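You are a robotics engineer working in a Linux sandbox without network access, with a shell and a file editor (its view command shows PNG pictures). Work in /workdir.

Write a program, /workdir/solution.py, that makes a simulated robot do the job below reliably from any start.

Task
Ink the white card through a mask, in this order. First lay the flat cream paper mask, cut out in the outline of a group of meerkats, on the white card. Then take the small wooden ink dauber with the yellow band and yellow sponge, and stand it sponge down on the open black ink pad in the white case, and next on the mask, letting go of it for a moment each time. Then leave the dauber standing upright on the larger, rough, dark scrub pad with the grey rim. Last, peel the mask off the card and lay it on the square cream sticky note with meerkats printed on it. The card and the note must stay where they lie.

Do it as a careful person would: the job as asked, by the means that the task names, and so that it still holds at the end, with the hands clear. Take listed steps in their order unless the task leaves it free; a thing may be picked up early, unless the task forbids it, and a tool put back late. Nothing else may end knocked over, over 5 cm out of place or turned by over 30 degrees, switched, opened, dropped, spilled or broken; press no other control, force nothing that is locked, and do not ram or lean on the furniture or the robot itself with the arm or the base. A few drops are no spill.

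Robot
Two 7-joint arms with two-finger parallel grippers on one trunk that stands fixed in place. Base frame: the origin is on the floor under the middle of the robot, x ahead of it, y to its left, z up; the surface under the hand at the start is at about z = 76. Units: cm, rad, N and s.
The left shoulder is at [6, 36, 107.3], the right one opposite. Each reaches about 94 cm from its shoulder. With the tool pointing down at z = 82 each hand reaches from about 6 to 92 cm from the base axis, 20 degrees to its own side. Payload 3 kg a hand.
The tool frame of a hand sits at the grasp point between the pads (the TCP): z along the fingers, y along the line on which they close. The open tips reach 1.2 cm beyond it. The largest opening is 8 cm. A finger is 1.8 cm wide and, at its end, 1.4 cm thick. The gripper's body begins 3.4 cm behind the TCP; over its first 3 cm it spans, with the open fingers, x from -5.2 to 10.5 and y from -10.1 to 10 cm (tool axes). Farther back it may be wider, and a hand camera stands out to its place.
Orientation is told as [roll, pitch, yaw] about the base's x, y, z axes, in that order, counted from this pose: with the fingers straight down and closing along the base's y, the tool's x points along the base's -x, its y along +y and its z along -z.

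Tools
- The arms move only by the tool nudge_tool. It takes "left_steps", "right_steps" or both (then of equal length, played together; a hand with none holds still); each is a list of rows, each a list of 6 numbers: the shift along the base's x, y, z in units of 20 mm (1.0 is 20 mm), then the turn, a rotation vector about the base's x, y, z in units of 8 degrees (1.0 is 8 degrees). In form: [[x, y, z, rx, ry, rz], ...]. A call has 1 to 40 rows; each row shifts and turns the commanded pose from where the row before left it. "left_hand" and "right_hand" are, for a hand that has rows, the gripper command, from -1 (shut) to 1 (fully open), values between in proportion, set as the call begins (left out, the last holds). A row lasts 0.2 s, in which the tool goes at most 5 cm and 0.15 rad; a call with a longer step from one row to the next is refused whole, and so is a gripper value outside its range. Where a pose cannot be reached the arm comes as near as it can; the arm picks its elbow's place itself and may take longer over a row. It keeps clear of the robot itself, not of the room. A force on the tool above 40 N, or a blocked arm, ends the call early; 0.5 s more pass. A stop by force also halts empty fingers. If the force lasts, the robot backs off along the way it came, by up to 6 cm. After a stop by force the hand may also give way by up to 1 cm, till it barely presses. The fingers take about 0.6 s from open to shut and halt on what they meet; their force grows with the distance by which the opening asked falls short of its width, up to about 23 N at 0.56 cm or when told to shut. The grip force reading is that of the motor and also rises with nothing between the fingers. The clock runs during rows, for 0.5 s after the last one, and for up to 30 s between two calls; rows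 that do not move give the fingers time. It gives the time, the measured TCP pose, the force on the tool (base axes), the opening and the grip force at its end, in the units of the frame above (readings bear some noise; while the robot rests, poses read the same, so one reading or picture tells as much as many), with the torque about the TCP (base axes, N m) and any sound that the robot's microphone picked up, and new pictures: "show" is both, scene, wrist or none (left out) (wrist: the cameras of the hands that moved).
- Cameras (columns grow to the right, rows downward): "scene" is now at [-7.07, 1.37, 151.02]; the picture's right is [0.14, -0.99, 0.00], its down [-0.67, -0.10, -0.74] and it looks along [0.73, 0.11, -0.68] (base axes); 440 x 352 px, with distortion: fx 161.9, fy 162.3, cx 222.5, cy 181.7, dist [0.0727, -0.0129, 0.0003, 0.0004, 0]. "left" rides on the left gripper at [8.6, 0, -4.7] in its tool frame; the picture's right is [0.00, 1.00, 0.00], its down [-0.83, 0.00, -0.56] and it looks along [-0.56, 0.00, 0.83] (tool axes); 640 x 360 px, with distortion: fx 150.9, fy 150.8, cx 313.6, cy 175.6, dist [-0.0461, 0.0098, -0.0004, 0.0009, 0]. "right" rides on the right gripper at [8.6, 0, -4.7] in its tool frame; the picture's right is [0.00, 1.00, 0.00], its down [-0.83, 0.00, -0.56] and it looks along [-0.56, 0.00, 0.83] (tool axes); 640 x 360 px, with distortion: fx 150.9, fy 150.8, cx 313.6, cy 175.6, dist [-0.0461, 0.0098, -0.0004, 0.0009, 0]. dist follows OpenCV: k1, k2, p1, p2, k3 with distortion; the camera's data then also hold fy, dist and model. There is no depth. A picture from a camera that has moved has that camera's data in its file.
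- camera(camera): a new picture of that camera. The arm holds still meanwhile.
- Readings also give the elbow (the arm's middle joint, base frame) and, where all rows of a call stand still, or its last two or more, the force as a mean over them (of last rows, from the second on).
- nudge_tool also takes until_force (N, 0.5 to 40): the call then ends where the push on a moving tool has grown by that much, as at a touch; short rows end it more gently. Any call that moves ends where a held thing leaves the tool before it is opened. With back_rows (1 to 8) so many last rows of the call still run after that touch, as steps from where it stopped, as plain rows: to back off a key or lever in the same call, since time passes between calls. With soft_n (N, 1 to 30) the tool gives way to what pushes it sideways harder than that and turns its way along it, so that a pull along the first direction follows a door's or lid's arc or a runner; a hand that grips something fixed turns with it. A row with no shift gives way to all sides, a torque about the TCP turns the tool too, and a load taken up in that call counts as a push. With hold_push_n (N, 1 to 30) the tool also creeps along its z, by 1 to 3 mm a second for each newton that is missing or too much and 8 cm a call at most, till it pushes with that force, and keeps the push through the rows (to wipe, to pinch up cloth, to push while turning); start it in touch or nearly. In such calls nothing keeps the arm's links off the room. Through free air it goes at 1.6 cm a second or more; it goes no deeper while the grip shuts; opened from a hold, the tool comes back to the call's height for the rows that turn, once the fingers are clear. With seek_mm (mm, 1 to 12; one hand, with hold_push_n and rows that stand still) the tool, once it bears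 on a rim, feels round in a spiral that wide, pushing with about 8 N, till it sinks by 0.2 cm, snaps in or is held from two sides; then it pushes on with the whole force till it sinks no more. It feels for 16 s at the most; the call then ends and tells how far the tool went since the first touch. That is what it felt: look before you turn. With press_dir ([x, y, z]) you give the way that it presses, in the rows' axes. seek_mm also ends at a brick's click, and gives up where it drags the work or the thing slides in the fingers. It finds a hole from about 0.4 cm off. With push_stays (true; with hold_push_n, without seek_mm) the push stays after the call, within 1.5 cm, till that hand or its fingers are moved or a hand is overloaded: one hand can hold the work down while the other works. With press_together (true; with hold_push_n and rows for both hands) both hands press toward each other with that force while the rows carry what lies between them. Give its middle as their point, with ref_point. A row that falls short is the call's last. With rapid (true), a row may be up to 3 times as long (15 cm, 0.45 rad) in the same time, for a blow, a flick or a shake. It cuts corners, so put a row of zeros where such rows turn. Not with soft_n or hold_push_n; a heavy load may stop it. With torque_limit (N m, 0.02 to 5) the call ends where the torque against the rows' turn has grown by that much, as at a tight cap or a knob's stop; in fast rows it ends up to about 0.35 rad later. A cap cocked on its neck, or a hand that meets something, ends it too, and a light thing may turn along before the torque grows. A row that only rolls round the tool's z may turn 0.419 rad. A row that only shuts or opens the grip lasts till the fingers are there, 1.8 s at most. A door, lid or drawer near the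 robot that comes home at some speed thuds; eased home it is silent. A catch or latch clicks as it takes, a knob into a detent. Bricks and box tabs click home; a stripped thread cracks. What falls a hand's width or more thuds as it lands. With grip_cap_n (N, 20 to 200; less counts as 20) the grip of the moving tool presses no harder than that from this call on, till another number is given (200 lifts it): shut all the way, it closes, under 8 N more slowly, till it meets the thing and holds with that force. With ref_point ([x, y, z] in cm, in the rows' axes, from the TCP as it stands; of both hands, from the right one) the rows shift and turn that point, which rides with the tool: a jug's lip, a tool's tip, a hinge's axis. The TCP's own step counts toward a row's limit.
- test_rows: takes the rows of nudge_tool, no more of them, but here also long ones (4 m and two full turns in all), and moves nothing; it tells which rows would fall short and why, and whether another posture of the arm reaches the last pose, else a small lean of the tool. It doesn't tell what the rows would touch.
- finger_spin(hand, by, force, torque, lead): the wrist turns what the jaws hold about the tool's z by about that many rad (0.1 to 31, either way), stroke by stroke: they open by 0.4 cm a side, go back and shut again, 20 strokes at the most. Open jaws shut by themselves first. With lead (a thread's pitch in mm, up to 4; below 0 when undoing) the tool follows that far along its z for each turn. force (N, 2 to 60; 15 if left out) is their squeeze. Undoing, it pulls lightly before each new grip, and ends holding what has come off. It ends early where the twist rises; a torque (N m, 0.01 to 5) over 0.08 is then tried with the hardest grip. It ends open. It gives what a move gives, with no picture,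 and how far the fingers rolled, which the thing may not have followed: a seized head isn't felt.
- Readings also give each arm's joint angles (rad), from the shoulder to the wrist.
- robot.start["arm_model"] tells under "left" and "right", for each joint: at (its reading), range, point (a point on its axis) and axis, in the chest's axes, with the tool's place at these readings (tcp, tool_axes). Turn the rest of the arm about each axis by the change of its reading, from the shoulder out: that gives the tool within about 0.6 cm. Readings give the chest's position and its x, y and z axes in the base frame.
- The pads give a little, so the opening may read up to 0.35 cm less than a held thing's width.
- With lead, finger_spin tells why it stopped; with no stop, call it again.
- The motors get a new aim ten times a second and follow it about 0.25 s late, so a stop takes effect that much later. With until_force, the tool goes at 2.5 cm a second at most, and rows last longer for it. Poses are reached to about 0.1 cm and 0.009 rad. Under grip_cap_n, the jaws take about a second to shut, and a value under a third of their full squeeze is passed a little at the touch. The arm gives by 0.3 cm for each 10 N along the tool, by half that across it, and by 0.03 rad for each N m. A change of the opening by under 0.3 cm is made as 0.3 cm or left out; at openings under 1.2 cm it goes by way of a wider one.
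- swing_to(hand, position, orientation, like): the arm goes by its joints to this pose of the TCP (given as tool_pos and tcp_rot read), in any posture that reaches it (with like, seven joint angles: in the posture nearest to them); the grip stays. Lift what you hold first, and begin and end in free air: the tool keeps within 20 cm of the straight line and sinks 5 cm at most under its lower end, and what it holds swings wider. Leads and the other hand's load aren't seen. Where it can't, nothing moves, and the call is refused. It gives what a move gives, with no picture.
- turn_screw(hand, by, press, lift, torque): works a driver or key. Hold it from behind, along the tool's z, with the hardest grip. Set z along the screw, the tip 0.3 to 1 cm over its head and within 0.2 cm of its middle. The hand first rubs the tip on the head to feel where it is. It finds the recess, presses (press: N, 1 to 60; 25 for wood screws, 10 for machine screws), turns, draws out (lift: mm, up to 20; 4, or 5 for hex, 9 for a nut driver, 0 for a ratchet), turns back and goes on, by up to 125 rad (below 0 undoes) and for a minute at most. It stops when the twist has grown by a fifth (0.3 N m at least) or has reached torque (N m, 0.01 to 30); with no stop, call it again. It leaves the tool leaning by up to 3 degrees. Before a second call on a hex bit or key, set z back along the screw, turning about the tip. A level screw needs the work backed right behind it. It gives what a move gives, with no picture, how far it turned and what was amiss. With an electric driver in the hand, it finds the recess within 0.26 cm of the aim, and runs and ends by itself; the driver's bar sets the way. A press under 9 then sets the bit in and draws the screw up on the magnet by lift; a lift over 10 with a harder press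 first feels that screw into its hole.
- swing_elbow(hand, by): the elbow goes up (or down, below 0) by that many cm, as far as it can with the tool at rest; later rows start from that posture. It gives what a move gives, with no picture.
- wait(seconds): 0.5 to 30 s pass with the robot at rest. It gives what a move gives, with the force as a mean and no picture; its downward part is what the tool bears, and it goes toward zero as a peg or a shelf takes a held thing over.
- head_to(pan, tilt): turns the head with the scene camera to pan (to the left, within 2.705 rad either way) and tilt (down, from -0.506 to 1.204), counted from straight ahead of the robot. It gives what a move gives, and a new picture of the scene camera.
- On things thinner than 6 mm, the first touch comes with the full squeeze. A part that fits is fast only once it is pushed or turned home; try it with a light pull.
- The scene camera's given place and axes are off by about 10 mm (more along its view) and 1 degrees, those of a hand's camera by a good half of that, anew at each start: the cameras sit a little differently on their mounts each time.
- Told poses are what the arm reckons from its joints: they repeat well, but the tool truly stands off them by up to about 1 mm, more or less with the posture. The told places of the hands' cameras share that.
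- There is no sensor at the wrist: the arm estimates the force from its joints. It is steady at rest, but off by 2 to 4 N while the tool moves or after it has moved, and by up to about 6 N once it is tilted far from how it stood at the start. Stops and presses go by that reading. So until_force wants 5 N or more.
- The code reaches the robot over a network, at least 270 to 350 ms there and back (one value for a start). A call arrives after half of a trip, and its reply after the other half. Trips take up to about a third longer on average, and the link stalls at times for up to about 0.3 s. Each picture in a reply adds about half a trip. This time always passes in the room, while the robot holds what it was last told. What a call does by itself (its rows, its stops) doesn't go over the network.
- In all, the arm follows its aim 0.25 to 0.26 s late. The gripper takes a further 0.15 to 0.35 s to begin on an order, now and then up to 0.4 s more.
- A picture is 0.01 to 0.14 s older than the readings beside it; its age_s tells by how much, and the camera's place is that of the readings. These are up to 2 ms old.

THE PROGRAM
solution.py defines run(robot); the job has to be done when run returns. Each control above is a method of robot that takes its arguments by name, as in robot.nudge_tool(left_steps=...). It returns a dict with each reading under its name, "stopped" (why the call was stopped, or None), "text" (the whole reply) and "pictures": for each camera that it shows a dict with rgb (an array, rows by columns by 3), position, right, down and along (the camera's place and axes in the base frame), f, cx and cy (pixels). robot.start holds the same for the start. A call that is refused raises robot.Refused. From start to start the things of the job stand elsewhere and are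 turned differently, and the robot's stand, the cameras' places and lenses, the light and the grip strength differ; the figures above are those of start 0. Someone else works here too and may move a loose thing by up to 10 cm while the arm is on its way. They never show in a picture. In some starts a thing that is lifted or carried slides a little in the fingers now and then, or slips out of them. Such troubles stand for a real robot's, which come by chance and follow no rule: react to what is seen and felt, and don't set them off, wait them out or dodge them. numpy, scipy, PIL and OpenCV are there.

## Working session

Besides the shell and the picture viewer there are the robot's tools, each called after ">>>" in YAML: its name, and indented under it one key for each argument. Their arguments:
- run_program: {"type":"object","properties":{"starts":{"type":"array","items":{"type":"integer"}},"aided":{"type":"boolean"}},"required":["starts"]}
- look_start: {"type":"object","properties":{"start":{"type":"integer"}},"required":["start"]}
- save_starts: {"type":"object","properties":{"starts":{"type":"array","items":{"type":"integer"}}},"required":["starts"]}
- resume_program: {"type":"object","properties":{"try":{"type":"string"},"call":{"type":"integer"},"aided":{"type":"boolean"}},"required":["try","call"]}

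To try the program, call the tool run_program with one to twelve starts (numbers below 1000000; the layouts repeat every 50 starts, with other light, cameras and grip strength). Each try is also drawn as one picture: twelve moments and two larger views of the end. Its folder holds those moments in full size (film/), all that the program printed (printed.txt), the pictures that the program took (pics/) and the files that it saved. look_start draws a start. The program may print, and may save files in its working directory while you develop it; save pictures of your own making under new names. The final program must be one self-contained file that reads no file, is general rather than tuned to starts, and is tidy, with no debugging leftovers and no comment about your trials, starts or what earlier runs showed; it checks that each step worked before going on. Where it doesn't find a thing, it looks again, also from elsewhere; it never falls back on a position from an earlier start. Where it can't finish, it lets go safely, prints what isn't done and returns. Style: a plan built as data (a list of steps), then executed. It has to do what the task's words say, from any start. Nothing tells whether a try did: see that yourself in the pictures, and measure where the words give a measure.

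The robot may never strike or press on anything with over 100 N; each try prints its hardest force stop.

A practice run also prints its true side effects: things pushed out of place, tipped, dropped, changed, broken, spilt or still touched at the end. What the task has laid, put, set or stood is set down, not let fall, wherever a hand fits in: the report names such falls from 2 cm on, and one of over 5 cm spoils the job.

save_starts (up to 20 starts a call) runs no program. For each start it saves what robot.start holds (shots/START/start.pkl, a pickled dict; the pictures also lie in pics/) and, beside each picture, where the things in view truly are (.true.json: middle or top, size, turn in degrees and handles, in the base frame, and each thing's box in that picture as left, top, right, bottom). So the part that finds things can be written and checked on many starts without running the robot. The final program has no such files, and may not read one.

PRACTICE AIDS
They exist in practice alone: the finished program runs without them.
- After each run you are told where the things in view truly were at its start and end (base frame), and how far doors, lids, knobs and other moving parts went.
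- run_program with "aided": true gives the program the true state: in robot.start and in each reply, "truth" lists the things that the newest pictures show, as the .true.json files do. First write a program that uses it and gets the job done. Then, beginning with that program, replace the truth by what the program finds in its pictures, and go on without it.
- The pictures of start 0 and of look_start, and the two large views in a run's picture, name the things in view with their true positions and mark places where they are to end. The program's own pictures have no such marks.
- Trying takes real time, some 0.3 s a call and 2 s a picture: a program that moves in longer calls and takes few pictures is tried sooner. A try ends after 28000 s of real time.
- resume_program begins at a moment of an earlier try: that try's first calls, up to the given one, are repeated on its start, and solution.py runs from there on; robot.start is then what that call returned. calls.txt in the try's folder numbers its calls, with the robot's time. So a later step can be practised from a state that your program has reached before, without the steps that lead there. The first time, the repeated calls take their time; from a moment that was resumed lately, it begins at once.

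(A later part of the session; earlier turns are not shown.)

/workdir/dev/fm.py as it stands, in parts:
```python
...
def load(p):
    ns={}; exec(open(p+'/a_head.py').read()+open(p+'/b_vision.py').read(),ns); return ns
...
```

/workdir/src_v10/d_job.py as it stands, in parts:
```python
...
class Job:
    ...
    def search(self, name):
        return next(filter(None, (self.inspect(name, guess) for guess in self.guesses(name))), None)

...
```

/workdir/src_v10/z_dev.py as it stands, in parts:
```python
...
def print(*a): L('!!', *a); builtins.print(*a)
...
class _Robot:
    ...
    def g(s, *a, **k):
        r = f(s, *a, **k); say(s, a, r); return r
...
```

```bash
cd /workdir; awk '/leave the dauber on the scrub/{f=1} f' runs/108_start47/log.txt | cut -c1-230 | head -110
```

```text
== 198 leave the dauber on the scrub pad
  .199 t383 r2 [54.77,2.83,87.22] [0.000,0.005,1.574] F[2,-0,-1] w4.48 g0 q[0.4,0.5,0.3,1.9,-0.2,0.7,-0.8] e[26,-25,131]  
  .200 t386 r13 [42.00,-37.91,100.01] [0.005,-0.007,-0.005] F[1,2,1] w4.48 g0 q[-0.0,-0.5,-0.0,2.8,0.0,0.9,-0.1] e[-2,-36,139]  
  .201 t389 l8 [31.99,12.03,87.97] [0.000,-0.007,0.001] F[1,0,0] w6.40 g0 q[0.3,-0.2,0.5,2.9,0.2,0.4,0.6] e[6,32,140]  
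  .202 t391 l4 [32.00,11.95,87.96] [0.000,-0.007,0.001] F[1,0,0] w8.00 g0 q[0.3,-0.2,0.5,2.9,0.2,0.4,0.6] e[6,32,140]  
  .203 t392 l1 [32.00,11.95,87.96] [0.000,-0.007,0.001] F[1,0,0] w8.00 g0 q[0.3,-0.2,0.5,2.9,0.2,0.4,0.6] e[6,32,140]  
  .204 t394 l4 [32.00,11.95,87.97] [0.000,-0.007,0.001] F[1,0,0] w6.00 g0 q[0.3,-0.2,0.5,2.9,0.2,0.4,0.6] e[6,32,140]  
  .205 t395 l1 [32.00,11.95,87.97] [0.000,-0.007,0.001] F[1,0,0] w6.00 g0 q[0.3,-0.2,0.5,2.9,0.2,0.4,0.6] e[6,32,140]  
  .206 t397 l4 [32.00,11.95,87.97] [0.000,-0.007,0.001] F[1,0,0] w4.00 g0 q[0.3,-0.2,0.5,2.9,0.2,0.4,0.6] e[6,32,140]  
  .207 t398 l1 [32.00,11.95,87.96] [0.000,-0.007,0.001] F[1,0,0] w4.00 g0 q[0.3,-0.2,0.5,2.9,0.2,0.4,0.6] e[6,32,140]  
#207 calib [7.56,0.33,-4.02,-0.00] wood 0.12
  .208 t401 l9 [62.03,16.03,100.04] [0.002,0.003,-0.002] F[-1,0,2] w4.00 g0 q[0.1,0.2,0.3,2.0,-0.1,1.0,0.4] e[21,33,136]  
  .209 t402 l1 [62.00,16.02,100.04] [0.000,0.000,-0.002] F[-1,0,1] w4.00 g0 q[0.1,0.2,0.3,2.0,-0.1,0.9,0.4] e[20,33,136]  
#209 spot scrub pad none T[35.3,36.7,76.7] 
  .210 t407 l7 [37.97,22.01,99.91] [0.000,-0.002,-0.002] F[1,-0,2] w4.00 g0 q[0.2,-0.5,0.3,2.8,0.2,0.9,0.3] e[-4,35,139]  
  .211 t408 l1 [38.04,21.99,99.91] [0.002,0.000,-0.002] F[1,-0,2] w4.00 g0 q[0.2,-0.5,0.3,2.8,0.2,0.9,0.3] e[-4,35,138]  
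#211 spot scrub pad [35.04,36.55,77.40] -8.0 s0.75 T[35.3,36.7,76.7] 
  .212 t414 l13 [40.93,32.99,85.02] [-0.002,0.007,-1.571] F[0,0,1] w4.00 g0 q[0.2,-0.1,-0.2,2.9,-0.1,0.3,-1.4] e[12,36,139]  
  .213 t417 l2 [35.03,33.57,84.97] [0.005,-0.002,-1.567] F[2,-1,1] w4.00 g0 q[1.0,-0.4,-1.2,3.0,-0.9,0.5,-0.9] e[7,48,137]  
  .214 t418 l1 [35.01,33.61,84.96] [0.002,-0.002,-1.567] F[2,-0,2] w4.00 g0 q[1.0,-0.4,-1.2,3.0,-0.9,0.5,-0.9] e[7,48,137]  
#214 spot scrub pad [35.29,36.92,77.40] -8.0 s0.79 T[35.3,36.7,76.7] 
  .215 t420 l2 [40.87,33.13,84.93] [-0.002,-0.002,-1.566] F[-1,-0,1] w4.00 g0 q[1.4,-0.3,-1.4,2.8,-0.7,0.4,-1.0] e[12,45,138]  
  .216 t422 l5 [40.86,33.04,91.17] [0.002,-0.002,-1.567] F[-1,0,0] w4.00 g0 q[1.0,-0.5,-1.1,2.8,-0.8,0.7,-0.9] e[6,51,136]  
  .217 t424 lSWING [40.90,33.01,91.14] [0.005,-0.002,-1.566] F[-0,0,2] w4.00 g0 q[0.5,-0.3,-0.4,2.9,-0.2,0.6,-1.3] e[5,40,140]  
  .218 t426 l9 [54.77,3.24,84.85] [-0.002,-0.002,-1.566] F[-0,-0,1] w4.00 g0 q[0.8,0.5,-0.2,2.1,0.2,0.6,-1.1] e[22,22,132]  
  .219 t427 l1 [54.77,3.21,84.86] [-0.004,-0.002,-1.574] F[-0,-1,1] w4.00 g0 q[0.8,0.5,-0.2,2.1,0.2,0.6,-1.1] e[22,22,132]  
#219 spot dauber [54.75,3.29,76.33] 0.0 s0.94 T[54.8,3.2,78.9] tilt 0
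  .220 t430 l2 [54.75,3.33,83.35] [-0.002,-0.002,-1.567] F[1,0,2] w5.00 g0 q[0.8,0.5,-0.2,2.1,0.2,0.6,-1.1] e[23,22,131]  
  .221 t431 l4 [54.75,3.33,83.35] [-0.002,-0.002,-1.567] F[1,0,2] w5.00 g0 q[0.8,0.5,-0.2,2.1,0.2,0.6,-1.1] e[23,22,131]  
  .222 t434 l10 [54.79,3.27,79.17] [-0.002,-0.002,-1.567] F[-0,-2,3] w5.00 g0 q[0.8,0.6,-0.2,2.1,0.2,0.5,-1.1] e[24,20,129]  
  .223 t436 l4 [54.78,3.28,79.16] [-0.002,-0.002,-1.567] F[-0,-2,2] w2.60 g0 q[0.8,0.6,-0.2,2.1,0.2,0.5,-1.1] e[24,20,129]  
  .224 t438 l4 [54.78,3.28,79.17] [-0.002,-0.002,-1.567] F[-0,-2,2] w1.32 g28 q[0.8,0.6,-0.2,2.1,0.2,0.5,-1.1] e[24,20,129]  
#224 gripped w1.32
  .225 t439 l4 [54.74,3.36,84.12] [-0.003,-0.002,-1.567] F[-0,-0,1] w1.28 g29 q[0.8,0.5,-0.2,2.1,0.1,0.6,-1.1] e[22,22,132]  
  .226 t443 l14 [40.86,33.44,84.97] [0.003,0.002,-1.569] F[2,-1,2] w1.28 g29 q[0.4,-0.1,-0.4,2.9,-0.1,0.3,-1.4] e[12,37,139]  
  .227 t445 l3 [35.31,33.90,84.96] [0.002,0.002,-1.571] F[1,-1,-0] w1.28 g30 q[0.7,-0.3,-0.8,3.0,-0.6,0.3,-1.1] e[8,42,139]  
  .228 t446 l1 [35.35,33.91,84.97] [0.002,0.002,-1.569] F[1,-1,-0] w1.28 g29 q[0.7,-0.3,-0.8,3.0,-0.6,0.3,-1.1] e[8,42,139]  
#228 spot scrub pad [35.29,36.92,77.40] -8.0 s0.78 T[35.3,36.7,76.7] 
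  .229 t448 l3 [40.94,33.54,84.95] [0.000,0.002,-1.578] F[-0,-1,2] w1.28 g29 q[0.9,-0.1,-0.9,2.9,-0.2,0.3,-1.3] e[12,38,139]  
  .230 t449 l2 [40.93,33.59,87.20] [0.002,0.000,-1.578] F[1,-1,1] w1.28 g29 q[0.8,-0.2,-0.8,2.9,-0.4,0.4,-1.3] e[10,41,139]  
  .231 t450 lSWING [40.91,33.63,87.21] [0.000,0.000,-1.578] F[1,-0,2] w1.28 g30 q[0.5,-0.2,-0.5,2.9,-0.2,0.4,-1.4] e[9,38,140]  
  .232 t452 l2 [41.00,37.02,84.21] [0.002,0.002,-1.571] F[-0,-0,2] w1.28 g29 q[0.5,-0.0,-0.5,2.9,-0.1,0.3,-1.5] e[13,37,139]  
  .233 t453 l3 [35.35,36.97,84.17] [0.002,0.002,-1.571] F[2,0,2] w1.28 g29 q[0.6,-0.2,-0.8,3.0,-0.6,0.3,-1.2] e[8,42,139]  
  .234 t454 l2 [35.28,36.97,81.85] [-0.002,0.000,-1.571] F[-0,-1,2] w1.28 g29 q[0.8,-0.1,-0.9,3.0,-0.4,0.2,-1.4] e[13,39,139]  
  .235 t459 l22 [35.19,36.93,80.17] [-0.002,0.000,-1.569] F[0,0,2] w1.28 g29 q[2.2,-0.1,-2.4,3.0,-0.5,0.1,-1.3] e[15,39,138] STOP stopped in row 17 (left hand): the force on the tool changed by as much as was asked; the commanded 
  .236 t461 l16 [35.19,36.88,80.16] [-0.002,-0.002,-1.571] F[0,0,1] w1.24 g29 q[2.2,-0.1,-2.4,3.0,-0.5,0.1,-1.3] e[15,39,138] STOP stopped in row 6 (left hand): the force on the tool passed its limit at 40 N (the readings are from
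!! leave the dauber on the scrub pad: the left hand was stopped in row 6 (left hand): the force on the tool passed its limit at 40 N (the readings are from after the stop); the commanded pose is now the measured one
  .237 t464 l3 [35.22,36.91,84.18] [-0.002,0.000,-1.571] F[0,0,1] w1.24 g29 q[2.3,0.3,-2.1,3.0,0.7,0.3,-2.1] e[8,28,139]  
  .238 t465 l3 [41.04,37.04,84.28] [-0.002,0.000,-1.571] F[0,0,2] w1.24 g29 q[2.0,0.1,-1.9,2.9,0.3,0.3,-1.8] e[13,33,139]  
  .239 t466 l2 [40.87,37.10,87.13] [-0.002,-0.002,-1.571] F[2,-1,1] w1.24 g30 q[2.2,0.3,-2.1,2.9,0.5,0.5,-2.0] e[9,28,139]  
!! REFUSED swing_to it found no way there; nothing moved
  .240 t470 l15 [54.88,3.35,84.16] [0.000,-0.002,-1.569] F[-0,-0,1] w1.24 g29 q[1.3,0.6,-0.7,2.0,0.6,0.7,-1.4] e[17,15,129]  
  .241 t472 l3 [54.78,3.27,80.79] [-0.002,-0.002,-1.571] F[0,-2,2] w1.24 g30 q[1.3,0.7,-0.7,2.0,0.7,0.7,-1.4] e[18,14,128]  
  .242 t476 l39 [54.77,3.25,79.07] [-0.004,0.007,-1.571] F[0,0,2] w1.24 g29 q[1.3,0.7,-0.7,2.0,0.7,0.7,-1.5] e[19,13,126] STOP stopped in row 16 (left hand): the force on the tool changed by as much as was asked; the commanded pos
  .243 t480 l16 [54.82,3.22,79.04] [-0.002,0.005,-1.571] F[0,-1,9] w1.24 g29 q[1.3,0.7,-0.7,2.0,0.7,0.7,-1.5] e[19,13,127]  
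  .244 t481 l2 [54.80,3.28,79.09] [0.000,0.005,-1.571] F[1,-0,5] w1.24 g29 q[1.3,0.7,-0.7,2.0,0.7,0.7,-1.5] e[19,13,127]  
  .245 t483 l4 [54.75,3.25,78.97] [0.000,0.005,-1.571] F[1,-0,1] w2.04 g0 q[1.3,0.7,-0.7,2.0,0.7,0.7,-1.5] e[19,13,126]  
  .246 t485 l4 [54.75,3.25,78.97] [0.000,0.005,-1.571] F[1,-0,1] w4.44 g0 q[1.3,0.7,-0.7,2.0,0.7,0.7,-1.5] e[19,13,126]  
  .247 t487 l4 [54.75,3.28,81.94] [0.000,0.005,-1.572] F[0,-0,1] w4.44 g0 q[1.3,0.7,-0.7,2.0,0.7,0.7,-1.4] e[18,14,128]  
  .248 t488 l2 [54.77,3.33,84.79] [-0.002,0.005,-1.571] F[0,0,1] w4.44 g0 q[1.3,0.6,-0.8,2.0,0.6,0.7,-1.4] e[17,15,130]  
  .249 t489 l2 [54.78,3.29,87.24] [0.000,0.005,-1.571] F[-0,-1,0] w4.44 g0 q[1.4,0.6,-0.8,2.1,0.6,0.8,-1.4] e[16,16,131]  
  .250 t490 l3 [54.76,3.28,91.22] [-0.002,0.003,-1.572] F[0,-1,1] w4.44 g0 q[1.4,0.5,-0.9,2.0,0.5,0.8,-1.3] e[15,18,133]  
  .251 t493 lSWING [54.73,3.26,91.20] [-0.007,0.003,-1.573] F[0,-1,0] w4.44 g0 q[0.6,0.3,0.0,2.1,-0.0,0.8,-1.0] e[21,26,135]  
  .252 t496 l9 [40.84,33.53,84.91] [0.002,-0.005,-1.571] F[2,-2,0] w4.44 g0 q[0.3,-0.1,-0.2,2.9,-0.0,0.3,-1.5] e[12,36,139]  
  .253 t497 l2 [35.32,33.95,84.92] [0.009,0.010,-1.569] F[1,0,2] w4.44 g0 q[0.6,-0.2,-0.7,3.0,-0.6,0.3,-1.1] e[8,42,140]  
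  .254 t498 l1 [35.36,33.96,84.94] [0.009,0.009,-1.567] F[1,-0,2] w4.44 g0 q[0.6,-0.2,-0.7,3.0,-0.5,0.3,-1.1] e[8,42,140]  
#254 spot scrub pad [35.29,36.92,77.40] -8.0 s0.78 T[35.3,36.7,76.7] 
  .255 t501 l2 [40.83,33.57,84.93] [0.000,0.007,-1.567] F[0,-1,2] w4.44 g0 q[0.8,-0.1,-0.8,2.9,-0.2,0.3,-1.3] e[12,38,139]  
  .256 t504 l5 [40.93,33.50,91.16] [-0.002,0.007,-1.567] F[-0,-1,2] w4.44 g0 q[0.7,-0.4,-0.7,2.9,-0.4,0.6,-1.2] e[5,43,139]  
  .257 t505 lSWING [40.96,33.50,91.14] [-0.002,0.007,-1.567] F[-1,-1,2] w4.44 g0 q[0.5,-0.3,-0.4,2.9,-0.3,0.6,-1.3] e[5,40,140]  
  .258 t508 l9 [54.71,3.27,84.83] [-0.003,0.002,-1.567] F[1,-1,1] w4.44 g0 q[0.8,0.5,-0.2,2.1,0.1,0.6,-1.1] e[22,22,132]  
  .259 t509 l1 [54.70,3.29,84.83] [-0.002,0.002,-1.567] F[1,-0,1] w4.44 g0 q[0.8,0.5,-0.2,2.1,0.1,0.6,-1.1] e[22,22,132]  
#259 spot dauber [54.77,3.30,76.33] 0.0 s0.95 T[54.8,3.2,78.9] tilt 0
  .260 t511 l2 [54.75,3.27,83.38] [0.003,-0.004,-1.572] F[0,-0,1] w4.96 g0 q[0.8,0.5,-0.2,2.1,0.1,0.6,-1.1] e[23,22,132]  
  .261 t512 l4 [54.74,3.28,83.39] [0.003,-0.002,-1.572] F[0,-0,1] w4.96 g0 q[0.8,0.5,-0.2,2.1,0.1,0.6,-1.1] e[23,22,132]  
  .262 t515 l10 [54.78,3.29,79.19] [0.003,-0.002,-1.572] F[2,-0,2] w4.96 g0 q[0.7,0.6,-0.1,2.1,0.2,0.5,-1.1] e[24,21,129]  
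  .263 t517 l4 [54.77,3.28,79.19] [0.003,-0.002,-1.572] F[2,-0,2] w2.56 g0 q[0.7,0.6,-0.1,2.1,0.2,0.5,-1.1] e[24,21,129]  
  .264 t519 l4 [54.77,3.28,79.20] [0.003,-0.002,-1.572] F[2,-1,2] w1.32 g29 q[0.7,0.6,-0.1,2.1,0.2,0.5,-1.1] e[24,21,129]  
#264 gripped w1.32
  .265 t521 l4 [54.77,3.24,84.15] [0.003,-0.002,-1.572] F[0,-0,2] w1.32 g29 q[0.8,0.5,-0.2,2.1,0.1,0.6,-1.1] e[23,22,132]  
  .266 t524 l14 [40.91,33.45,84.87] [-0.003,0.002,-1.574] F[1,-1,2] w1.32 g29 q[0.4,-0.1,-0.4,2.9,-0.1,0.3,-1.4] e[12,37,139]  
  .267 t526 l3 [35.31,33.98,84.87] [0.002,0.002,-1.573] F[1,-1,2] w1.32 g29 q[0.7,-0.3,-0.8,3.0,-0.6,0.4,-1.1] e[8,42,139]  
  .268 t527 l1 [35.34,34.00,84.92] [0.002,0.002,-1.573] F[1,-1,2] w1.32 g29 q[0.7,-0.3,-0.8,3.0,-0.6,0.4,-1.1] e[8,43,139]  
#268 spot scrub pad [35.29,36.92,77.40] -8.0 s0.79 T[35.3,36.7,76.7] 
  .269 t529 l3 [40.96,33.60,84.91] [0.002,0.002,-1.573] F[0,0,2] w1.32 g30 q[0.9,-0.1,-0.9,2.9,-0.3,0.3,-1.3] e[12,39,139]  
  .270 t530 l2 [40.86,33.62,87.23] [0.002,0.002,-1.571] F[0,-1,1] w1.32 g30 q[0.8,-0.2,-0.9,2.9,-0.4,0.4,-1.2] e[10,42,139]  
  .271 t532 lSWING [40.82,33.59,87.23] [0.002,0.002,-1.573] F[1,-1,1] w1.32 g29 q[0.5,-0.2,-0.5,2.9,-0.2,0.4,-1.4] e[9,38,140]  
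  .272 t533 l2 [40.99,37.09,84.19] [0.002,0.002,-1.573] F[1,-1,2] w1.32 g29 q[0.5,-0.0,-0.5,2.9,-0.1,0.3,-1.5] e[13,37,139]  
  .273 t535 l3 [35.34,36.93,84.21] [-0.002,-0.005,-1.564] F[1,-0,0] w1.32 g29 q[0.6,-0.2,-0.8,3.0,-0.5,0.3,-1.3] e[8,42,139]  
  .274 t536 l2 [35.33,36.91,81.79] [-0.004,0.004,-1.573] F[-1,-1,1] w1.32 g29 q[0.7,-0.1,-0.9,3.0,-0.3,0.2,-1.4] e[13,38,139]  
  .275 t541 l22 [35.26,36.92,80.23] [-0.004,0.004,-1.573] F[-0,-1,2] w1.28 g30 q[2.2,-0.1,-2.4,3.0,-0.5,0.1,-1.3] e[15,39,139] STOP stopped in row 17 (left hand): the force on the tool changed by as much as was asked; the commande
  .276 t545 l16 [35.29,36.91,80.16] [-0.004,0.004,-1.573] F[0,-1,3] w1.24 g30 q[2.2,-0.1,-2.4,3.0,-0.5,0.1,-1.2] e[15,39,138] STOP stopped in row 16 (left hand): the force on the tool passed its limit at 40 N (the readings are fro
!! leave the dauber on the scrub pad: the left hand was stopped in row 16 (left hand): the force on the tool passed its limit at 40 N (the readings are from after the stop); the commanded pose is now the measured one
  .277 t547 l3 [35.31,36.90,84.20] [-0.005,0.007,-1.573] F[-2,0,0] w1.24 g29 q[2.3,0.3,-2.0,3.0,0.7,0.4,-2.1] e[8,27,139]  
  .278 t548 l3 [40.98,37.01,84.22] [-0.004,0.007,-1.574] F[0,-1,-0] w1.24 g29 q[1.9,0.1,-1.8,2.9,0.4,0.3,-1.9] e[13,31,139]  
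  .279 t549 l2 [40.96,37.07,87.16] [-0.005,0.007,-1.572] F[0,-1,0] w1.24 g29 q[2.1,0.3,-2.0,2.9,0.6,0.5,-2.0] e[9,27,138]  
!! REFUSED swing_to it found no way there; nothing moved
  .280 t553 l15 [54.78,3.32,84.20] [0.002,-0.003,-1.571] F[1,-1,1] w1.24 g29 q[1.4,0.6,-0.8,2.0,0.7,0.7,-1.4] e[17,14,129]  
  .281 t555 l3 [54.77,3.35,80.77] [0.003,-0.005,-1.571] F[1,-1,2] w1.24 g29 q[1.3,0.7,-0.7,2.0,0.7,0.7,-1.5] e[18,13,127]  
  .282 t559 l39 [54.83,3.25,79.07] [0.003,-0.003,-1.571] F[-0,-2,3] w1.24 g29 q[1.3,0.7,-0.7,2.0,0.8,0.7,-1.5] e[18,12,126] STOP stopped in row 17 (left hand): the force on the tool changed by as much as was asked; the commanded p
  .283 t563 l16 [54.91,3.25,79.02] [0.007,-0.007,-1.571] F[0,-2,10] w1.24 g29 q[1.3,0.7,-0.7,2.0,0.8,0.7,-1.5] e[18,13,126]  
  .284 t564 l2 [54.81,3.30,79.07] [0.005,-0.005,-1.571] F[1,-2,8] w1.24 g29 q[1.3,0.7,-0.7,2.0,0.8,0.7,-1.5] e[18,13,126]  
  .285 t567 l4 [54.81,3.30,79.08] [0.004,-0.004,-1.571] F[-0,-1,2] w2.04 g0 q[1.3,0.7,-0.7,2.0,0.8,0.7,-1.5] e[18,13,126]  
  .286 t569 l4 [54.81,3.30,79.08] [0.004,-0.004,-1.571] F[-0,-1,2] w4.44 g0 q[1.3,0.7,-0.7,2.0,0.8,0.7,-1.5] e[18,13,126]  
  .287 t570 l4 [54.74,3.31,81.94] [0.004,-0.004,-1.571] F[1,-0,0] w4.44 g0 q[1.3,0.7,-0.7,2.0,0.7,0.7,-1.4] e[18,14,128]  
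  .288 t572 l2 [54.75,3.29,84.85] [0.004,-0.004,-1.571] F[-0,-0,1] w4.44 g0 q[1.3,0.6,-0.8,2.1,0.6,0.7,-1.4] e[17,15,130]  
  .289 t573 l2 [54.77,3.33,87.13] [0.004,-0.004,-1.571] F[0,0,0] w4.44 g0 q[1.4,0.6,-0.8,2.1,0.6,0.8,-1.4] e[16,15,131]  
    T[55.1,3.1,76.4][53.6,6.5,76.4,53.8,-0.3,76.4,57.0,2.0,77.0,57.0,3.1,77.1]77.1 T[56.1,5.5,76.3][50.9,11.8,76.3,51.0,-0.9,7 T[54.8,3.2,78.9] tilt 0 blot -1.00
!! Not done: leave the dauber on the scrub pad; lay the mask on the sticky note; see that the card and the note have stayed; see that the dauber still stands
  .290 t574 l3 [54.78,3.35,91.21] [0.004,-0.004,-1.571] F[1,-1,0] w4.44 g0 q[1.4,0.5,-0.9,2.1,0.5,0.8,-1.3] e[15,17,133]  
```

```bash
cd /workdir; cat > dev/near.py <<'EOF'
import re,glob,sys,math,numpy as np
rows=[]
for f in sorted(glob.glob('runs/*/log.txt')):
    run=int(f.split('/')[1][:3])
    if run<int(sys.argv[1]): continue
    prev=None;prev2=None
    for l in open(f):
        m=re.match(r'  \.(\d+) t\d+ ([lr])(\w+) \[(.*?)\] \[(.*?)\] F\[(.*?)\] w([\d.]+) g(-?\d+) q\[(.*?)\]',l)
        if not m: continue
        p=np.array(eval(m[4])); r=np.array(eval(m[5])); q=np.array(eval(m[9]))
        if m[3]=='16' and float(m[7])>1 and float(m[7])<2.5 and int(m[8])>10 and p[2]<84 and prev and 'changed' in prev[3]:
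            s=1 if m[2]=='l' else -1
            d=math.hypot(p[0]-6,p[1]-36*s); lean=math.acos(math.cos(r[0])*math.cos(r[1]))
            if d<float(sys.argv[2]): rows.append((round(lean,1),d,f.split('/')[1],m[2],p[2],q,q-prev2[2],'STOP' in l,m[6]))
        prev2=prev; prev=(p,r,q,l)
for r in sorted(rows,key=lambda r:r[:2]): print('lean %.1f d %.1f %s %s z%.1f'%r[:5],r[5],'dq1 %.1f'%r[6][0],'STOP' if r[7] else '',r[8])
EOF
python3 dev/near.py 60 41
```

```text
lean 0.0 d 29.2 108_start47 l z80.2 [ 2.2 -0.1 -2.4  3.  -0.5  0.1 -1.3] dq1 1.4 STOP 0,0,1
lean 0.0 d 29.3 108_start47 l z80.2 [ 2.2 -0.1 -2.4  3.  -0.5  0.1 -1.2] dq1 1.5 STOP 0,-1,3
lean 0.0 d 29.5 092_start117 l z80.1 [ 0.4  0.1 -0.6  3.   0.5  0.1 -2.3] dq1 0.0 STOP -0,-2,4
lean 0.0 d 29.7 092_start117 l z80.3 [ 0.4  0.1 -0.7  3.   0.4  0.1 -2.2] dq1 0.1  -1,1,1
lean 0.0 d 30.5 076_start104 l z81.4 [ 0.6 -0.   0.2  3.   0.   0.1 -0.9] dq1 0.0  1,-0,7
lean 0.0 d 30.6 104_start154 l z80.2 [ 0.6  0.1  0.1  3.  -0.   0.1 -0.8] dq1 0.0  3,-1,9
lean 0.0 d 30.8 104_start150 l z80.2 [ 0.3  0.1 -0.1  3.   0.1  0.1 -1.5] dq1 0.0  -2,1,8
lean 0.0 d 30.9 076_start100 l z81.5 [ 0.3  0.  -0.2  3.   0.   0.1 -1.5] dq1 0.0  1,2,6
lean 0.0 d 31.2 069_start68 l z81.4 [ 0.4  0.   0.1  3.   0.   0.2 -1.1] dq1 0.0  -1,1,9
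lean 0.0 d 31.5 092_start118 l z80.2 [ 0.4  0.1  0.   3.  -0.1  0.1 -1.1] dq1 0.0  1,2,10
lean 0.0 d 31.5 092_start84 l z80.1 [ 0.6  0.1  0.3  3.  -0.2  0.1 -0.5] dq1 0.1  1,1,6
lean 0.0 d 31.7 099_start125 l z80.2 [ 0.5  0.1  0.4  3.  -0.3  0.1 -0.4] dq1 0.1  -2,-0,7
lean 0.0 d 31.7 103_start134 l z80.1 [ 0.6  0.1  0.3  3.  -0.2  0.1 -0.5] dq1 0.1  -1,1,8
lean 0.0 d 31.7 103_start125 l z80.2 [ 0.5  0.1  0.4  3.  -0.3  0.1 -0.4] dq1 0.1  -2,-0,8
lean 0.0 d 31.8 070_start75 l z81.5 [ 0.4  0.   0.5  3.  -0.1  0.2 -0.6] dq1 -0.1  -4,-1,10
lean 0.0 d 32.2 099_start128 l z80.2 [ 0.3  0.1 -0.2  2.9  0.1  0.1 -1.6] dq1 0.0  -4,1,10
lean 0.0 d 33.5 105_start160 l z80.2 [ 0.5  0.1 -0.   2.9 -0.   0.1 -1.1] dq1 0.0  -1,2,10
lean 0.0 d 33.8 081_start110 l z81.4 [ 0.5  0.1 -0.   2.9  0.   0.2 -1.1] dq1 0.0  -0,2,11
lean 0.0 d 33.9 105_start158 l z80.2 [ 0.1  0.1 -0.2  2.9  0.1  0.1 -1.7] dq1 -0.1  -3,0,10
lean 0.0 d 33.9 099_start121 l z80.2 [ 0.1  0.1 -0.2  2.9  0.1  0.1 -1.8] dq1 0.0  -3,1,12
lean 0.0 d 34.0 069_start71 l z81.3 [ 0.2  0.1 -0.3  2.9  0.1  0.2 -1.8] dq1 0.0  0,1,10
lean 0.0 d 34.0 097_start108 l z80.2 [ 0.2  0.1 -0.2  2.9  0.2  0.1 -1.8] dq1 0.0  -1,0,10
lean 0.0 d 34.1 091_start108 l z80.2 [-0.1  0.1  0.   2.9 -0.   0.1 -1.6] dq1 0.0  -4,-0,13
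lean 0.0 d 34.1 105_start108 l z80.2 [ 0.2  0.1 -0.2  2.9  0.2  0.1 -1.8] dq1 0.0  -1,-0,9
lean 0.0 d 34.1 092_start108 l z80.2 [ 0.1  0.1 -0.2  2.9  0.2  0.1 -1.8] dq1 -0.1  -4,-2,12
lean 0.0 d 34.2 104_start138 l z80.2 [ 0.6  0.1  0.1  2.9 -0.1  0.1 -0.8] dq1 0.0  -3,4,11
lean 0.0 d 34.2 081_start88 l z81.4 [ 0.7  0.1 -0.   2.9  0.   0.2 -0.8] dq1 0.0  -1,0,8
lean 0.0 d 34.2 069_start72 l z81.3 [ 0.6  0.1  0.1  2.9 -0.   0.2 -0.9] dq1 0.0  -1,1,10
lean 0.0 d 34.3 099_start122 l z80.2 [ 0.6  0.1  0.1  2.9 -0.   0.1 -0.9] dq1 0.0  -3,0,9
lean 0.0 d 34.6 099_start124 l z80.2 [ 0.2  0.1 -0.   2.9  0.1  0.1 -1.5] dq1 0.0  -2,3,8
lean 0.0 d 35.7 092_start116 l z80.3 [ 0.3  0.1 -0.1  2.8  0.1  0.2 -1.4] dq1 0.0  -1,3,10
lean 0.0 d 35.7 092_start116 l z80.2 [ 0.4  0.1 -0.1  2.8  0.1  0.2 -1.4] dq1 0.0  -5,3,12
lean 0.0 d 36.3 104_start136 l z80.2 [ 0.3  0.2 -0.2  2.8  0.2  0.2 -1.6] dq1 0.0  -2,1,8
lean 0.0 d 36.4 076_start86 l z81.3 [ 0.2  0.1 -0.1  2.8  0.1  0.2 -1.5] dq1 0.0  -3,1,10
lean 0.0 d 36.6 105_start161 l z80.2 [ 0.4  0.2  0.2  2.8 -0.2  0.2 -0.8] dq1 0.0  -2,1,9
lean 0.0 d 36.6 065_start61 l z81.4 [ 0.5  0.1  0.1  2.8 -0.1  0.2 -0.9] dq1 0.0  -1,-1,10
lean 0.0 d 36.7 081_start111 l z81.3 [ 0.4  0.1  0.2  2.8 -0.1  0.2 -0.9] dq1 0.0  -2,2,10
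lean 0.0 d 37.5 076_start85 l z81.4 [ 0.4  0.1  0.1  2.8 -0.1  0.2 -0.9] dq1 0.0  -1,0,9
lean 0.0 d 37.5 103_start135 l z80.2 [ 0.4  0.2  0.1  2.8 -0.1  0.2 -0.9] dq1 0.0  -4,0,9
lean 0.0 d 37.7 104_start156 l z80.2 [ 0.1  0.2 -0.2  2.8  0.2  0.2 -1.9] dq1 -0.1  -2,1,11
lean 0.0 d 37.8 097_start106 l z80.2 [ 0.1  0.2 -0.2  2.8  0.2  0.2 -1.9] dq1 0.0  -2,-2,11
lean 0.0 d 37.8 081_start106 l z81.4 [ 0.1  0.1 -0.2  2.8  0.1  0.2 -1.8] dq1 0.0  -1,0,10
lean 0.0 d 37.8 092_start106 l z80.2 [ 0.1  0.2 -0.2  2.8  0.2  0.2 -1.9] dq1 0.0  -1,2,9
lean 0.0 d 37.8 092_start106 l z80.2 [ 0.1  0.2 -0.2  2.8  0.2  0.2 -1.9] dq1 0.0 STOP 0,0,-1
lean 0.0 d 38.1 105_start126 l z77.4 [ 0.4  0.3 -0.2  2.7  0.5  0.1 -1.9] dq1 -0.1  -0,0,9
lean 0.0 d 38.4 105_start162 l z80.2 [ 0.5  0.2  0.2  2.8 -0.1  0.2 -0.8] dq1 0.0  -2,2,8
lean 0.0 d 38.5 065_start62 l z81.4 [ 0.5  0.1  0.2  2.8 -0.1  0.2 -0.8] dq1 0.0  0,1,10
lean 0.0 d 38.5 097_start120 l z80.2 [ 0.4  0.2  0.2  2.8 -0.1  0.2 -0.9] dq1 0.1  -2,2,11
lean 0.0 d 38.5 104_start137 l z80.3 [ 0.1  0.2 -0.1  2.8  0.1  0.2 -1.7] dq1 0.0  -2,0,9
lean 0.0 d 38.5 097_start115 l z80.2 [ 0.4  0.2 -0.2  2.8  0.1  0.2 -1.5] dq1 0.1  -2,-0,9
lean 0.0 d 38.6 105_start165 l z80.1 [ 0.3  0.2 -0.1  2.7  0.1  0.2 -1.5] dq1 0.0  -2,0,12
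lean 0.0 d 38.6 092_start115 l z80.3 [ 0.3  0.2 -0.1  2.8  0.1  0.2 -1.5] dq1 0.0  -2,-2,9
lean 0.0 d 38.6 073_start65 l z81.4 [ 0.6  0.2 -0.4  2.8  0.2  0.2 -1.6] dq1 0.1  -0,0,11
lean 0.0 d 38.6 081_start112 l z81.4 [ 0.4  0.1  0.2  2.8 -0.1  0.2 -0.8] dq1 0.0  -2,2,10
lean 0.0 d 38.7 069_start65 l z81.4 [ 0.5  0.1 -0.3  2.8  0.2  0.2 -1.5] dq1 0.0  -1,1,11
lean 0.0 d 38.8 091_start58 l z77.3 [ 0.3  0.3 -0.   2.7  0.   0.1 -1.4] dq1 0.0  -2,0,10
lean 0.0 d 38.9 091_start108 l z77.4 [ 0.2  0.3 -0.   2.7  0.   0.1 -1.4] dq1 0.0  -1,0,10
lean 0.0 d 39.0 091_start58 l z77.4 [ 0.3  0.3 -0.   2.7  0.1  0.1 -1.5] dq1 0.0  -1,1,10
lean 0.0 d 39.2 104_start152 l z80.2 [ 0.3  0.2 -0.1  2.7  0.   0.2 -1.4] dq1 0.0  0,3,10
lean 0.0 d 39.2 065_start52 l z81.5 [ 0.3  0.2 -0.1  2.7  0.1  0.3 -1.5] dq1 0.0  -1,-1,10
lean 0.0 d 40.5 081_start108 l z77.4 [ 0.4  0.3 -0.   2.7  0.   0.1 -1.2] dq1 0.0  1,1,6
lean 0.0 d 40.5 099_start123 r z78.8 [ 0.5  0.3 -0.1  2.7  0.2  0.2 -1.3] dq1 -0.1  -4,-1,9
lean 0.0 d 40.5 105_start126 l z77.4 [ 0.6  0.3 -0.2  2.7  0.4  0.2 -1.5] dq1 -0.1  -2,1,10
lean 0.0 d 40.5 069_start73 r z79.9 [ 0.5  0.2 -0.1  2.7  0.1  0.2 -1.3] dq1 0.0  -2,-2,9
lean 0.0 d 40.5 103_start131 l z77.4 [-0.1  0.3  0.3  2.6 -0.6  0.2 -0.8] dq1 0.1  -3,3,11
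lean 0.0 d 40.5 103_start123 r z78.7 [ 0.5  0.3 -0.1  2.7  0.2  0.2 -1.4] dq1 -0.1  -3,0,11
lean 0.0 d 40.5 091_start108 l z77.4 [ 0.4  0.3 -0.   2.7  0.1  0.1 -1.3] dq1 0.0  -2,1,9
lean 0.0 d 40.6 069_start69 r z80.0 [ 0.4  0.2 -0.   2.7  0.   0.2 -1.2] dq1 0.0  -2,-2,9
lean 0.0 d 40.6 073_start70 r z79.9 [ 0.3  0.2  0.   2.7 -0.   0.2 -1.2] dq1 0.0  -2,-2,12
lean 0.0 d 40.6 097_start119 r z78.8 [ 0.5  0.3 -0.1  2.7  0.1  0.2 -1.3] dq1 0.0  -1,1,8
lean 0.0 d 40.6 071_start64 l z77.3 [-0.   0.3  0.3  2.7 -0.5  0.2 -0.9] dq1 0.1  -2,2,11
lean 0.0 d 40.6 097_start120 r z78.8 [ 0.5  0.3 -0.1  2.7  0.1  0.2 -1.3] dq1 0.0  -1,0,11
lean 0.0 d 40.6 091_start58 l z77.4 [ 0.7  0.3 -0.2  2.7  0.5  0.2 -1.6] dq1 -0.1  -3,1,10
lean 0.0 d 40.6 073_start80 l z81.4 [ 0.2  0.2 -0.   2.7 -0.   0.3 -1.3] dq1 0.0  -1,-2,10
lean 0.0 d 40.7 076_start89 l z81.4 [ 0.3  0.2  0.2  2.7 -0.1  0.3 -0.9] dq1 0.0  -1,-0,10
lean 0.0 d 40.9 104_start139 l z80.2 [ 0.4  0.2  0.2  2.7 -0.2  0.2 -0.9] dq1 0.0  -2,2,10
lean 0.7 d 24.1 095_start117 r z80.1 [ 0.5  0.2 -0.2  2.7  0.   0.9 -0. ] dq1 0.0  0,0,11
lean 0.7 d 24.2 095_start117 r z79.9 [ 0.5  0.2 -0.2  2.7  0.   0.9 -0. ] dq1 0.0  -1,-1,11
lean 0.7 d 24.3 095_start117 r z80.1 [ 0.5  0.2 -0.2  2.7  0.   0.9 -0. ] dq1 0.0  -0,-0,12
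lean 0.7 d 24.3 095_start117 r z80.1 [ 0.5  0.2 -0.2  2.7  0.   0.9 -0. ] dq1 0.0  -1,-1,9
lean 0.7 d 25.4 076_start103 l z81.4 [ 0.2  0.2 -0.4  2.7  0.1  1.  -0.1] dq1 0.0  -1,1,6
lean 0.7 d 25.5 104_start153 l z81.5 [ 0.2  0.2 -0.4  2.7  0.1  1.  -0.1] dq1 0.0  -1,2,11
lean 0.7 d 25.6 065_start53 l z81.5 [ 0.1  0.2 -0.3  2.7  0.1  1.  -0.1] dq1 0.0  -4,-2,9
lean 0.7 d 27.0 076_start83 l z81.5 [ 0.8  0.2 -0.3  2.6  0.1  1.  -0.1] dq1 0.0  -3,3,9
lean 0.7 d 27.2 097_start117 l z81.4 [ 0.4  0.2 -0.4  2.6  0.1  1.  -0.1] dq1 0.0  -3,0,12
lean 0.7 d 27.3 103_start132 l z81.4 [ 0.4  0.2  0.3  2.6 -0.1  1.   0.1] dq1 0.0  -4,3,10
lean 0.7 d 28.0 104_start157 l z81.4 [ 0.4  0.2 -0.3  2.6  0.1  1.  -0.1] dq1 0.0  -1,0,11
lean 0.7 d 28.0 097_start119 l z81.3 [ 0.4  0.2 -0.3  2.6  0.1  1.  -0.1] dq1 -0.1  -1,2,13
lean 0.7 d 28.1 069_start69 l z81.4 [ 0.5  0.2 -0.3  2.6  0.1  1.  -0.1] dq1 0.0  -1,-2,9
lean 1.2 d 26.9 069_start66 l z82.1 [ 0.5  0.5 -0.3  2.3  0.1  1.6 -0.1] dq1 0.0  0,-1,10
lean 1.2 d 27.3 105_start126 l z82.1 [ 0.5  0.5 -0.3  2.3  0.1  1.6 -0.1] dq1 0.0  -2,0,10
lean 1.2 d 27.3 103_start133 l z82.0 [ 0.8  0.6 -0.3  2.3  0.1  1.6 -0.1] dq1 0.0  -1,-1,10
lean 1.2 d 27.7 073_start76 l z82.0 [ 0.5  0.6 -0.3  2.3  0.1  1.6 -0.1] dq1 0.0  0,-1,11
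lean 1.2 d 27.8 099_start126 l z81.9 [ 0.5  0.6 -0.3  2.2  0.1  1.6 -0.1] dq1 0.0  -1,0,12
lean 1.2 d 28.0 081_start107 l z82.3 [ 0.4  0.6 -0.4  2.2  0.1  1.6 -0.2] dq1 0.0  1,0,9
lean 1.2 d 28.5 073_start81 l z82.0 [ 0.3  0.6  0.3  2.2 -0.1  1.6  0.1] dq1 0.0  -2,-1,8
lean 1.2 d 28.7 103_start131 l z82.1 [ 0.2  0.6  0.3  2.2 -0.1  1.6  0.1] dq1 0.0  1,-2,8
lean 1.2 d 31.9 070_start75 l z82.1 [ 0.5  0.7  0.4  2.1 -0.2  1.7  0.2] dq1 0.0  0,-4,10
lean 1.2 d 31.9 070_start75 l z82.0 [ 0.6  0.6  0.3  2.1 -0.1  1.7  0.2] dq1 0.0  1,-2,10
lean 1.2 d 31.9 070_start75 l z82.1 [ 0.8  0.6  0.1  2.1 -0.1  1.7  0.1] dq1 0.0  1,-6,7
lean 1.2 d 31.9 070_start75 l z82.1 [ 0.6  0.6  0.4  2.1 -0.1  1.7  0.2] dq1 0.0  0,-3,11
lean 1.2 d 32.0 070_start75 l z82.1 [ 0.6  0.6  0.3  2.1 -0.1  1.7  0.1] dq1 0.0  1,-5,12
lean 1.2 d 32.3 073_start78 l z82.1 [ 0.4  0.6 -0.3  2.1  0.1  1.7 -0.1] dq1 0.0  3,1,11
lean 1.2 d 33.8 091_start58 l z82.1 [ 2.3 -0.8 -2.4  2.  -0.3  1.8  0.4] dq1 0.0  1,-1,10
lean 1.2 d 33.8 091_start58 l z82.0 [ 2.3 -0.9 -2.4  2.  -0.4  1.8  0.4] dq1 0.0  0,-0,10
lean 1.2 d 33.8 091_start58 l z82.0 [-0.1  0.6 -0.   2.   0.   1.7 -0. ] dq1 0.0  0,0,8
lean 1.2 d 33.9 091_start58 l z82.1 [ 0.4  0.7 -0.5  2.   0.2  1.7 -0.2] dq1 0.0  2,-0,10
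lean 1.2 d 33.9 091_start58 l z82.0 [-0.4  0.7  0.3  2.  -0.1  1.7  0.2] dq1 0.0  2,-0,9
lean 1.2 d 34.0 091_start58 l z82.0 [ 2.3 -0.9 -2.4  2.  -0.4  1.8  0.4] dq1 0.0  1,1,10
lean 1.2 d 34.1 091_start108 l z82.0 [-0.4  0.7  0.3  2.  -0.1  1.7  0.2] dq1 0.0  -1,0,8
lean 1.2 d 34.1 091_start108 l z82.1 [ 2.3 -0.8 -2.4  2.  -0.3  1.8  0.4] dq1 0.0  0,1,8
lean 1.2 d 34.1 091_start108 l z81.9 [ 0.   0.7 -0.1  2.   0.   1.7 -0.1] dq1 0.0  0,-1,11
lean 1.2 d 34.2 091_start108 l z81.8 [ 0.1  0.7 -0.1  2.   0.1  1.7 -0.1] dq1 0.0  -1,1,9
lean 1.2 d 34.5 070_start74 l z82.0 [ 0.4  0.7 -0.3  2.   0.1  1.7 -0.1] dq1 0.0  1,1,12
lean 1.2 d 34.5 070_start74 l z82.1 [ 0.4  0.7 -0.4  2.   0.1  1.7 -0.2] dq1 -0.1  0,-0,12
lean 1.2 d 34.6 070_start74 l z82.0 [ 1.   1.  -0.9  2.   0.5  1.9 -0.5] dq1 0.0  1,1,8
lean 1.2 d 34.6 070_start74 l z82.0 [ 1.   1.  -0.9  2.   0.5  1.9 -0.5] dq1 0.0  -1,3,11
lean 1.2 d 34.6 070_start74 l z81.9 [ 1.   1.  -0.9  2.   0.5  1.9 -0.5] dq1 0.0  0,2,8
lean 1.2 d 34.6 070_start74 l z82.1 [ 0.3  0.7 -0.2  2.   0.1  1.7 -0.1] dq1 0.0  2,-1,11
lean 1.2 d 38.4 069_start70 l z82.2 [0.1 0.3 0.1 2.7 1.6 1.2 0.1] dq1 0.0  -4,2,8
lean 1.2 d 38.6 073_start70 l z82.2 [ 0.3  0.3 -0.2  2.7  1.7  1.3  0.2] dq1 0.0  -3,3,9
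```

```bash
cd /workdir; cat > dev/moved.py <<'EOF'
import re,glob,sys,math,numpy as np
for f in sorted(glob.glob('runs/*/log.txt')):
    seq={}
    for l in open(f):
        m=re.match(r'#(\d+) spot (scrub pad|ink pad|sticky note|white card|mask|dauber) .* T\[([-\d.]+),([-\d.]+)',l)
        if m: seq.setdefault(m[2],[]).append((int(m[1]),float(m[3]),float(m[4])))
    for k,v in seq.items():
        if k in('mask','dauber'): v=[x for x in v if x[0]<45]
        for a,b in zip(v,v[1:]):
            if math.dist(a[1:],b[1:])>2.5: print(f.split('/')[1],k,a,b)
EOF
python3 dev/moved.py | tail -60; python3 - <<'EOF'
import glob,json,math,re
out={}
for f in glob.glob('/workdir/shots/*/pics/*.true.json')+glob.glob('/workdir/shots/*/*.true.json'):
    s=int(re.search(r'shots/(\d+)',f)[1]); d=json.load(open(f))
    for t in (d.get('things',d) if isinstance(d,dict) else d):
        if t['name']=='stamp scrub pad':
            c=t.get('centre') or t.get('middle'); out[s%50]=(round(math.hypot(c[0]-6,c[1]-36),1),c[:2])
print(sorted((v[0],k) for k,v in out.items()))
EOF
```

```text
030_start2 dauber (22, 59.1, -16.9) (36, 53.4, -24.1)
030_start33 dauber (22, 41.0, -13.4) (33, 46.9, -32.2)
037_start33 dauber (24, 41.0, -13.4) (39, 32.1, -15.8)
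042_start2 dauber (20, 59.1, -16.9) (35, 50.0, -21.9)
042_start33 dauber (24, 41.0, -13.4) (39, 32.0, -3.8)
043_start2 dauber (20, 59.1, -16.9) (35, 50.0, -21.9)
052_start52 dauber (20, 59.1, -16.9) (35, 49.9, -21.8)
055_start56 dauber (24, 33.5, 6.6) (39, 32.0, 14.2)
055_start58 dauber (24, 31.1, -10.2) (39, 44.0, -15.9)
055_start59 dauber (24, 34.4, -9.3) (39, 44.0, -16.0)
061_start102 dauber (20, 59.1, -16.9) (35, 50.0, -21.8)
061_start58 dauber (24, 31.1, -10.2) (39, 44.1, -15.8)
063_start52 dauber (22, 59.1, -16.9) (37, 50.0, -21.8)
063_start58 dauber (26, 31.1, -10.2) (41, 44.1, -15.9)
065_start52 dauber (22, 59.1, -16.9) (38, 50.0, -21.9)
069_start65 white card (144, 56.5, 1.2) (181, 57.8, 3.5)
069_start66 dauber (26, 33.1, -10.8) (42, 43.9, -15.9)
069_start66 scrub pad (188, 40.8, 28.4) (208, 32.7, 32.8)
069_start70 dauber (24, 37.3, -14.0) (37, 33.4, -14.5)
069_start70 white card (231, 60.0, 3.4) (254, 64.0, -1.6)
069_start71 dauber (28, 34.8, -1.4) (44, 38.1, -10.0)
073_start70 dauber (24, 37.3, -14.0) (40, 44.1, -21.9)
073_start81 dauber (26, 32.7, -3.3) (42, 38.0, -9.8)
076_start83 dauber (24, 41.0, -13.4) (40, 32.0, -4.0)
076_start84 dauber (26, 32.4, -6.6) (42, 44.0, -15.9)
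076_start85 dauber (28, 40.4, -8.3) (44, 43.8, -15.8)
076_start89 dauber (26, 29.7, -5.1) (42, 44.0, -15.9)
081_start106 dauber (26, 33.5, 6.6) (42, 31.9, 14.1)
081_start109 dauber (26, 34.4, -9.3) (42, 44.0, -15.9)
081_start109 scrub pad (191, 54.2, 28.6) (193, 59.4, 34.9)
081_start84 dauber (26, 32.4, -6.6) (42, 44.0, -15.9)
091_start108 dauber (23, 31.1, -10.2) (35, 46.4, 15.9)
091_start58 dauber (23, 31.1, -10.2) (35, 46.2, 15.5)
092_start106 dauber (26, 33.5, 6.6) (42, 31.9, 14.1)
092_start108 dauber (26, 31.1, -10.2) (42, 44.0, -15.7)
092_start108 white card (165, 56.0, 5.5) (257, 59.2, 4.9)
092_start116 dauber (26, 33.1, -10.8) (42, 44.0, -15.8)
092_start117 white card (128, 56.7, 10.2) (314, 61.9, 10.7)
092_start117 scrub pad (181, 33.2, 36.9) (184, 33.6, 46.6)
092_start84 dauber (26, 32.4, -6.6) (42, 44.0, -16.0)
095_start108 dauber (26, 31.1, -10.2) (42, 44.1, -15.8)
097_start106 dauber (26, 33.5, 6.6) (42, 32.0, 14.3)
097_start108 dauber (26, 31.1, -10.2) (42, 44.1, -15.7)
097_start119 dauber (26, 45.9, -17.4) (42, 44.1, -21.9)
097_start120 dauber (26, 37.3, -14.0) (42, 44.1, -21.9)
099_start121 dauber (28, 34.8, -1.4) (44, 38.1, -9.8)
103_start131 dauber (26, 32.7, -3.3) (42, 38.0, -10.0)
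103_start133 dauber (26, 41.0, -13.4) (42, 32.0, -3.9)
103_start134 dauber (26, 32.4, -6.6) (42, 44.0, -15.8)
103_start135 dauber (28, 40.4, -8.3) (44, 44.1, -15.9)
104_start139 dauber (26, 29.7, -5.1) (42, 44.1, -15.9)
104_start152 dauber (22, 59.1, -16.9) (38, 50.0, -21.8)
104_start155 scrub pad (175, 59.7, 24.1) (177, 68.3, 25.4)
104_start156 dauber (26, 33.5, 6.6) (43, 32.0, 14.1)
105_start108 dauber (26, 31.1, -10.2) (42, 44.0, -15.7)
105_start158 dauber (26, 31.1, -10.2) (42, 44.0, -15.8)
105_start159 dauber (26, 34.4, -9.3) (42, 44.0, -16.0)
108_start47 dauber (28, 38.9, 9.3) (44, 44.0, 14.1)
[(25.4, 3), (27.0, 33), (27.2, 17), (27.3, 32), (27.6, 26), (27.8, 7), (28.0, 19), (28.6, 31), (30.6, 4), (30.7, 0), (31.5, 18), (31.6, 34), (31.8, 25), (32.2, 28), (33.5, 10), (33.7, 21), (33.9, 8), (34.2, 38), (34.4, 22), (34.5, 24), (35.6, 16), (36.3, 36), (36.7, 11), (37.6, 6), (37.6, 35), (38.4, 37), (38.5, 20), (38.6, 12), (38.7, 15), (39.1, 2), (40.5, 30), (40.7, 39), (44.3, 27), (44.8, 1), (44.9, 14), (48.8, 9), (48.8, 29), (50.7, 23), (51.8, 13), (55.0, 5)]
```

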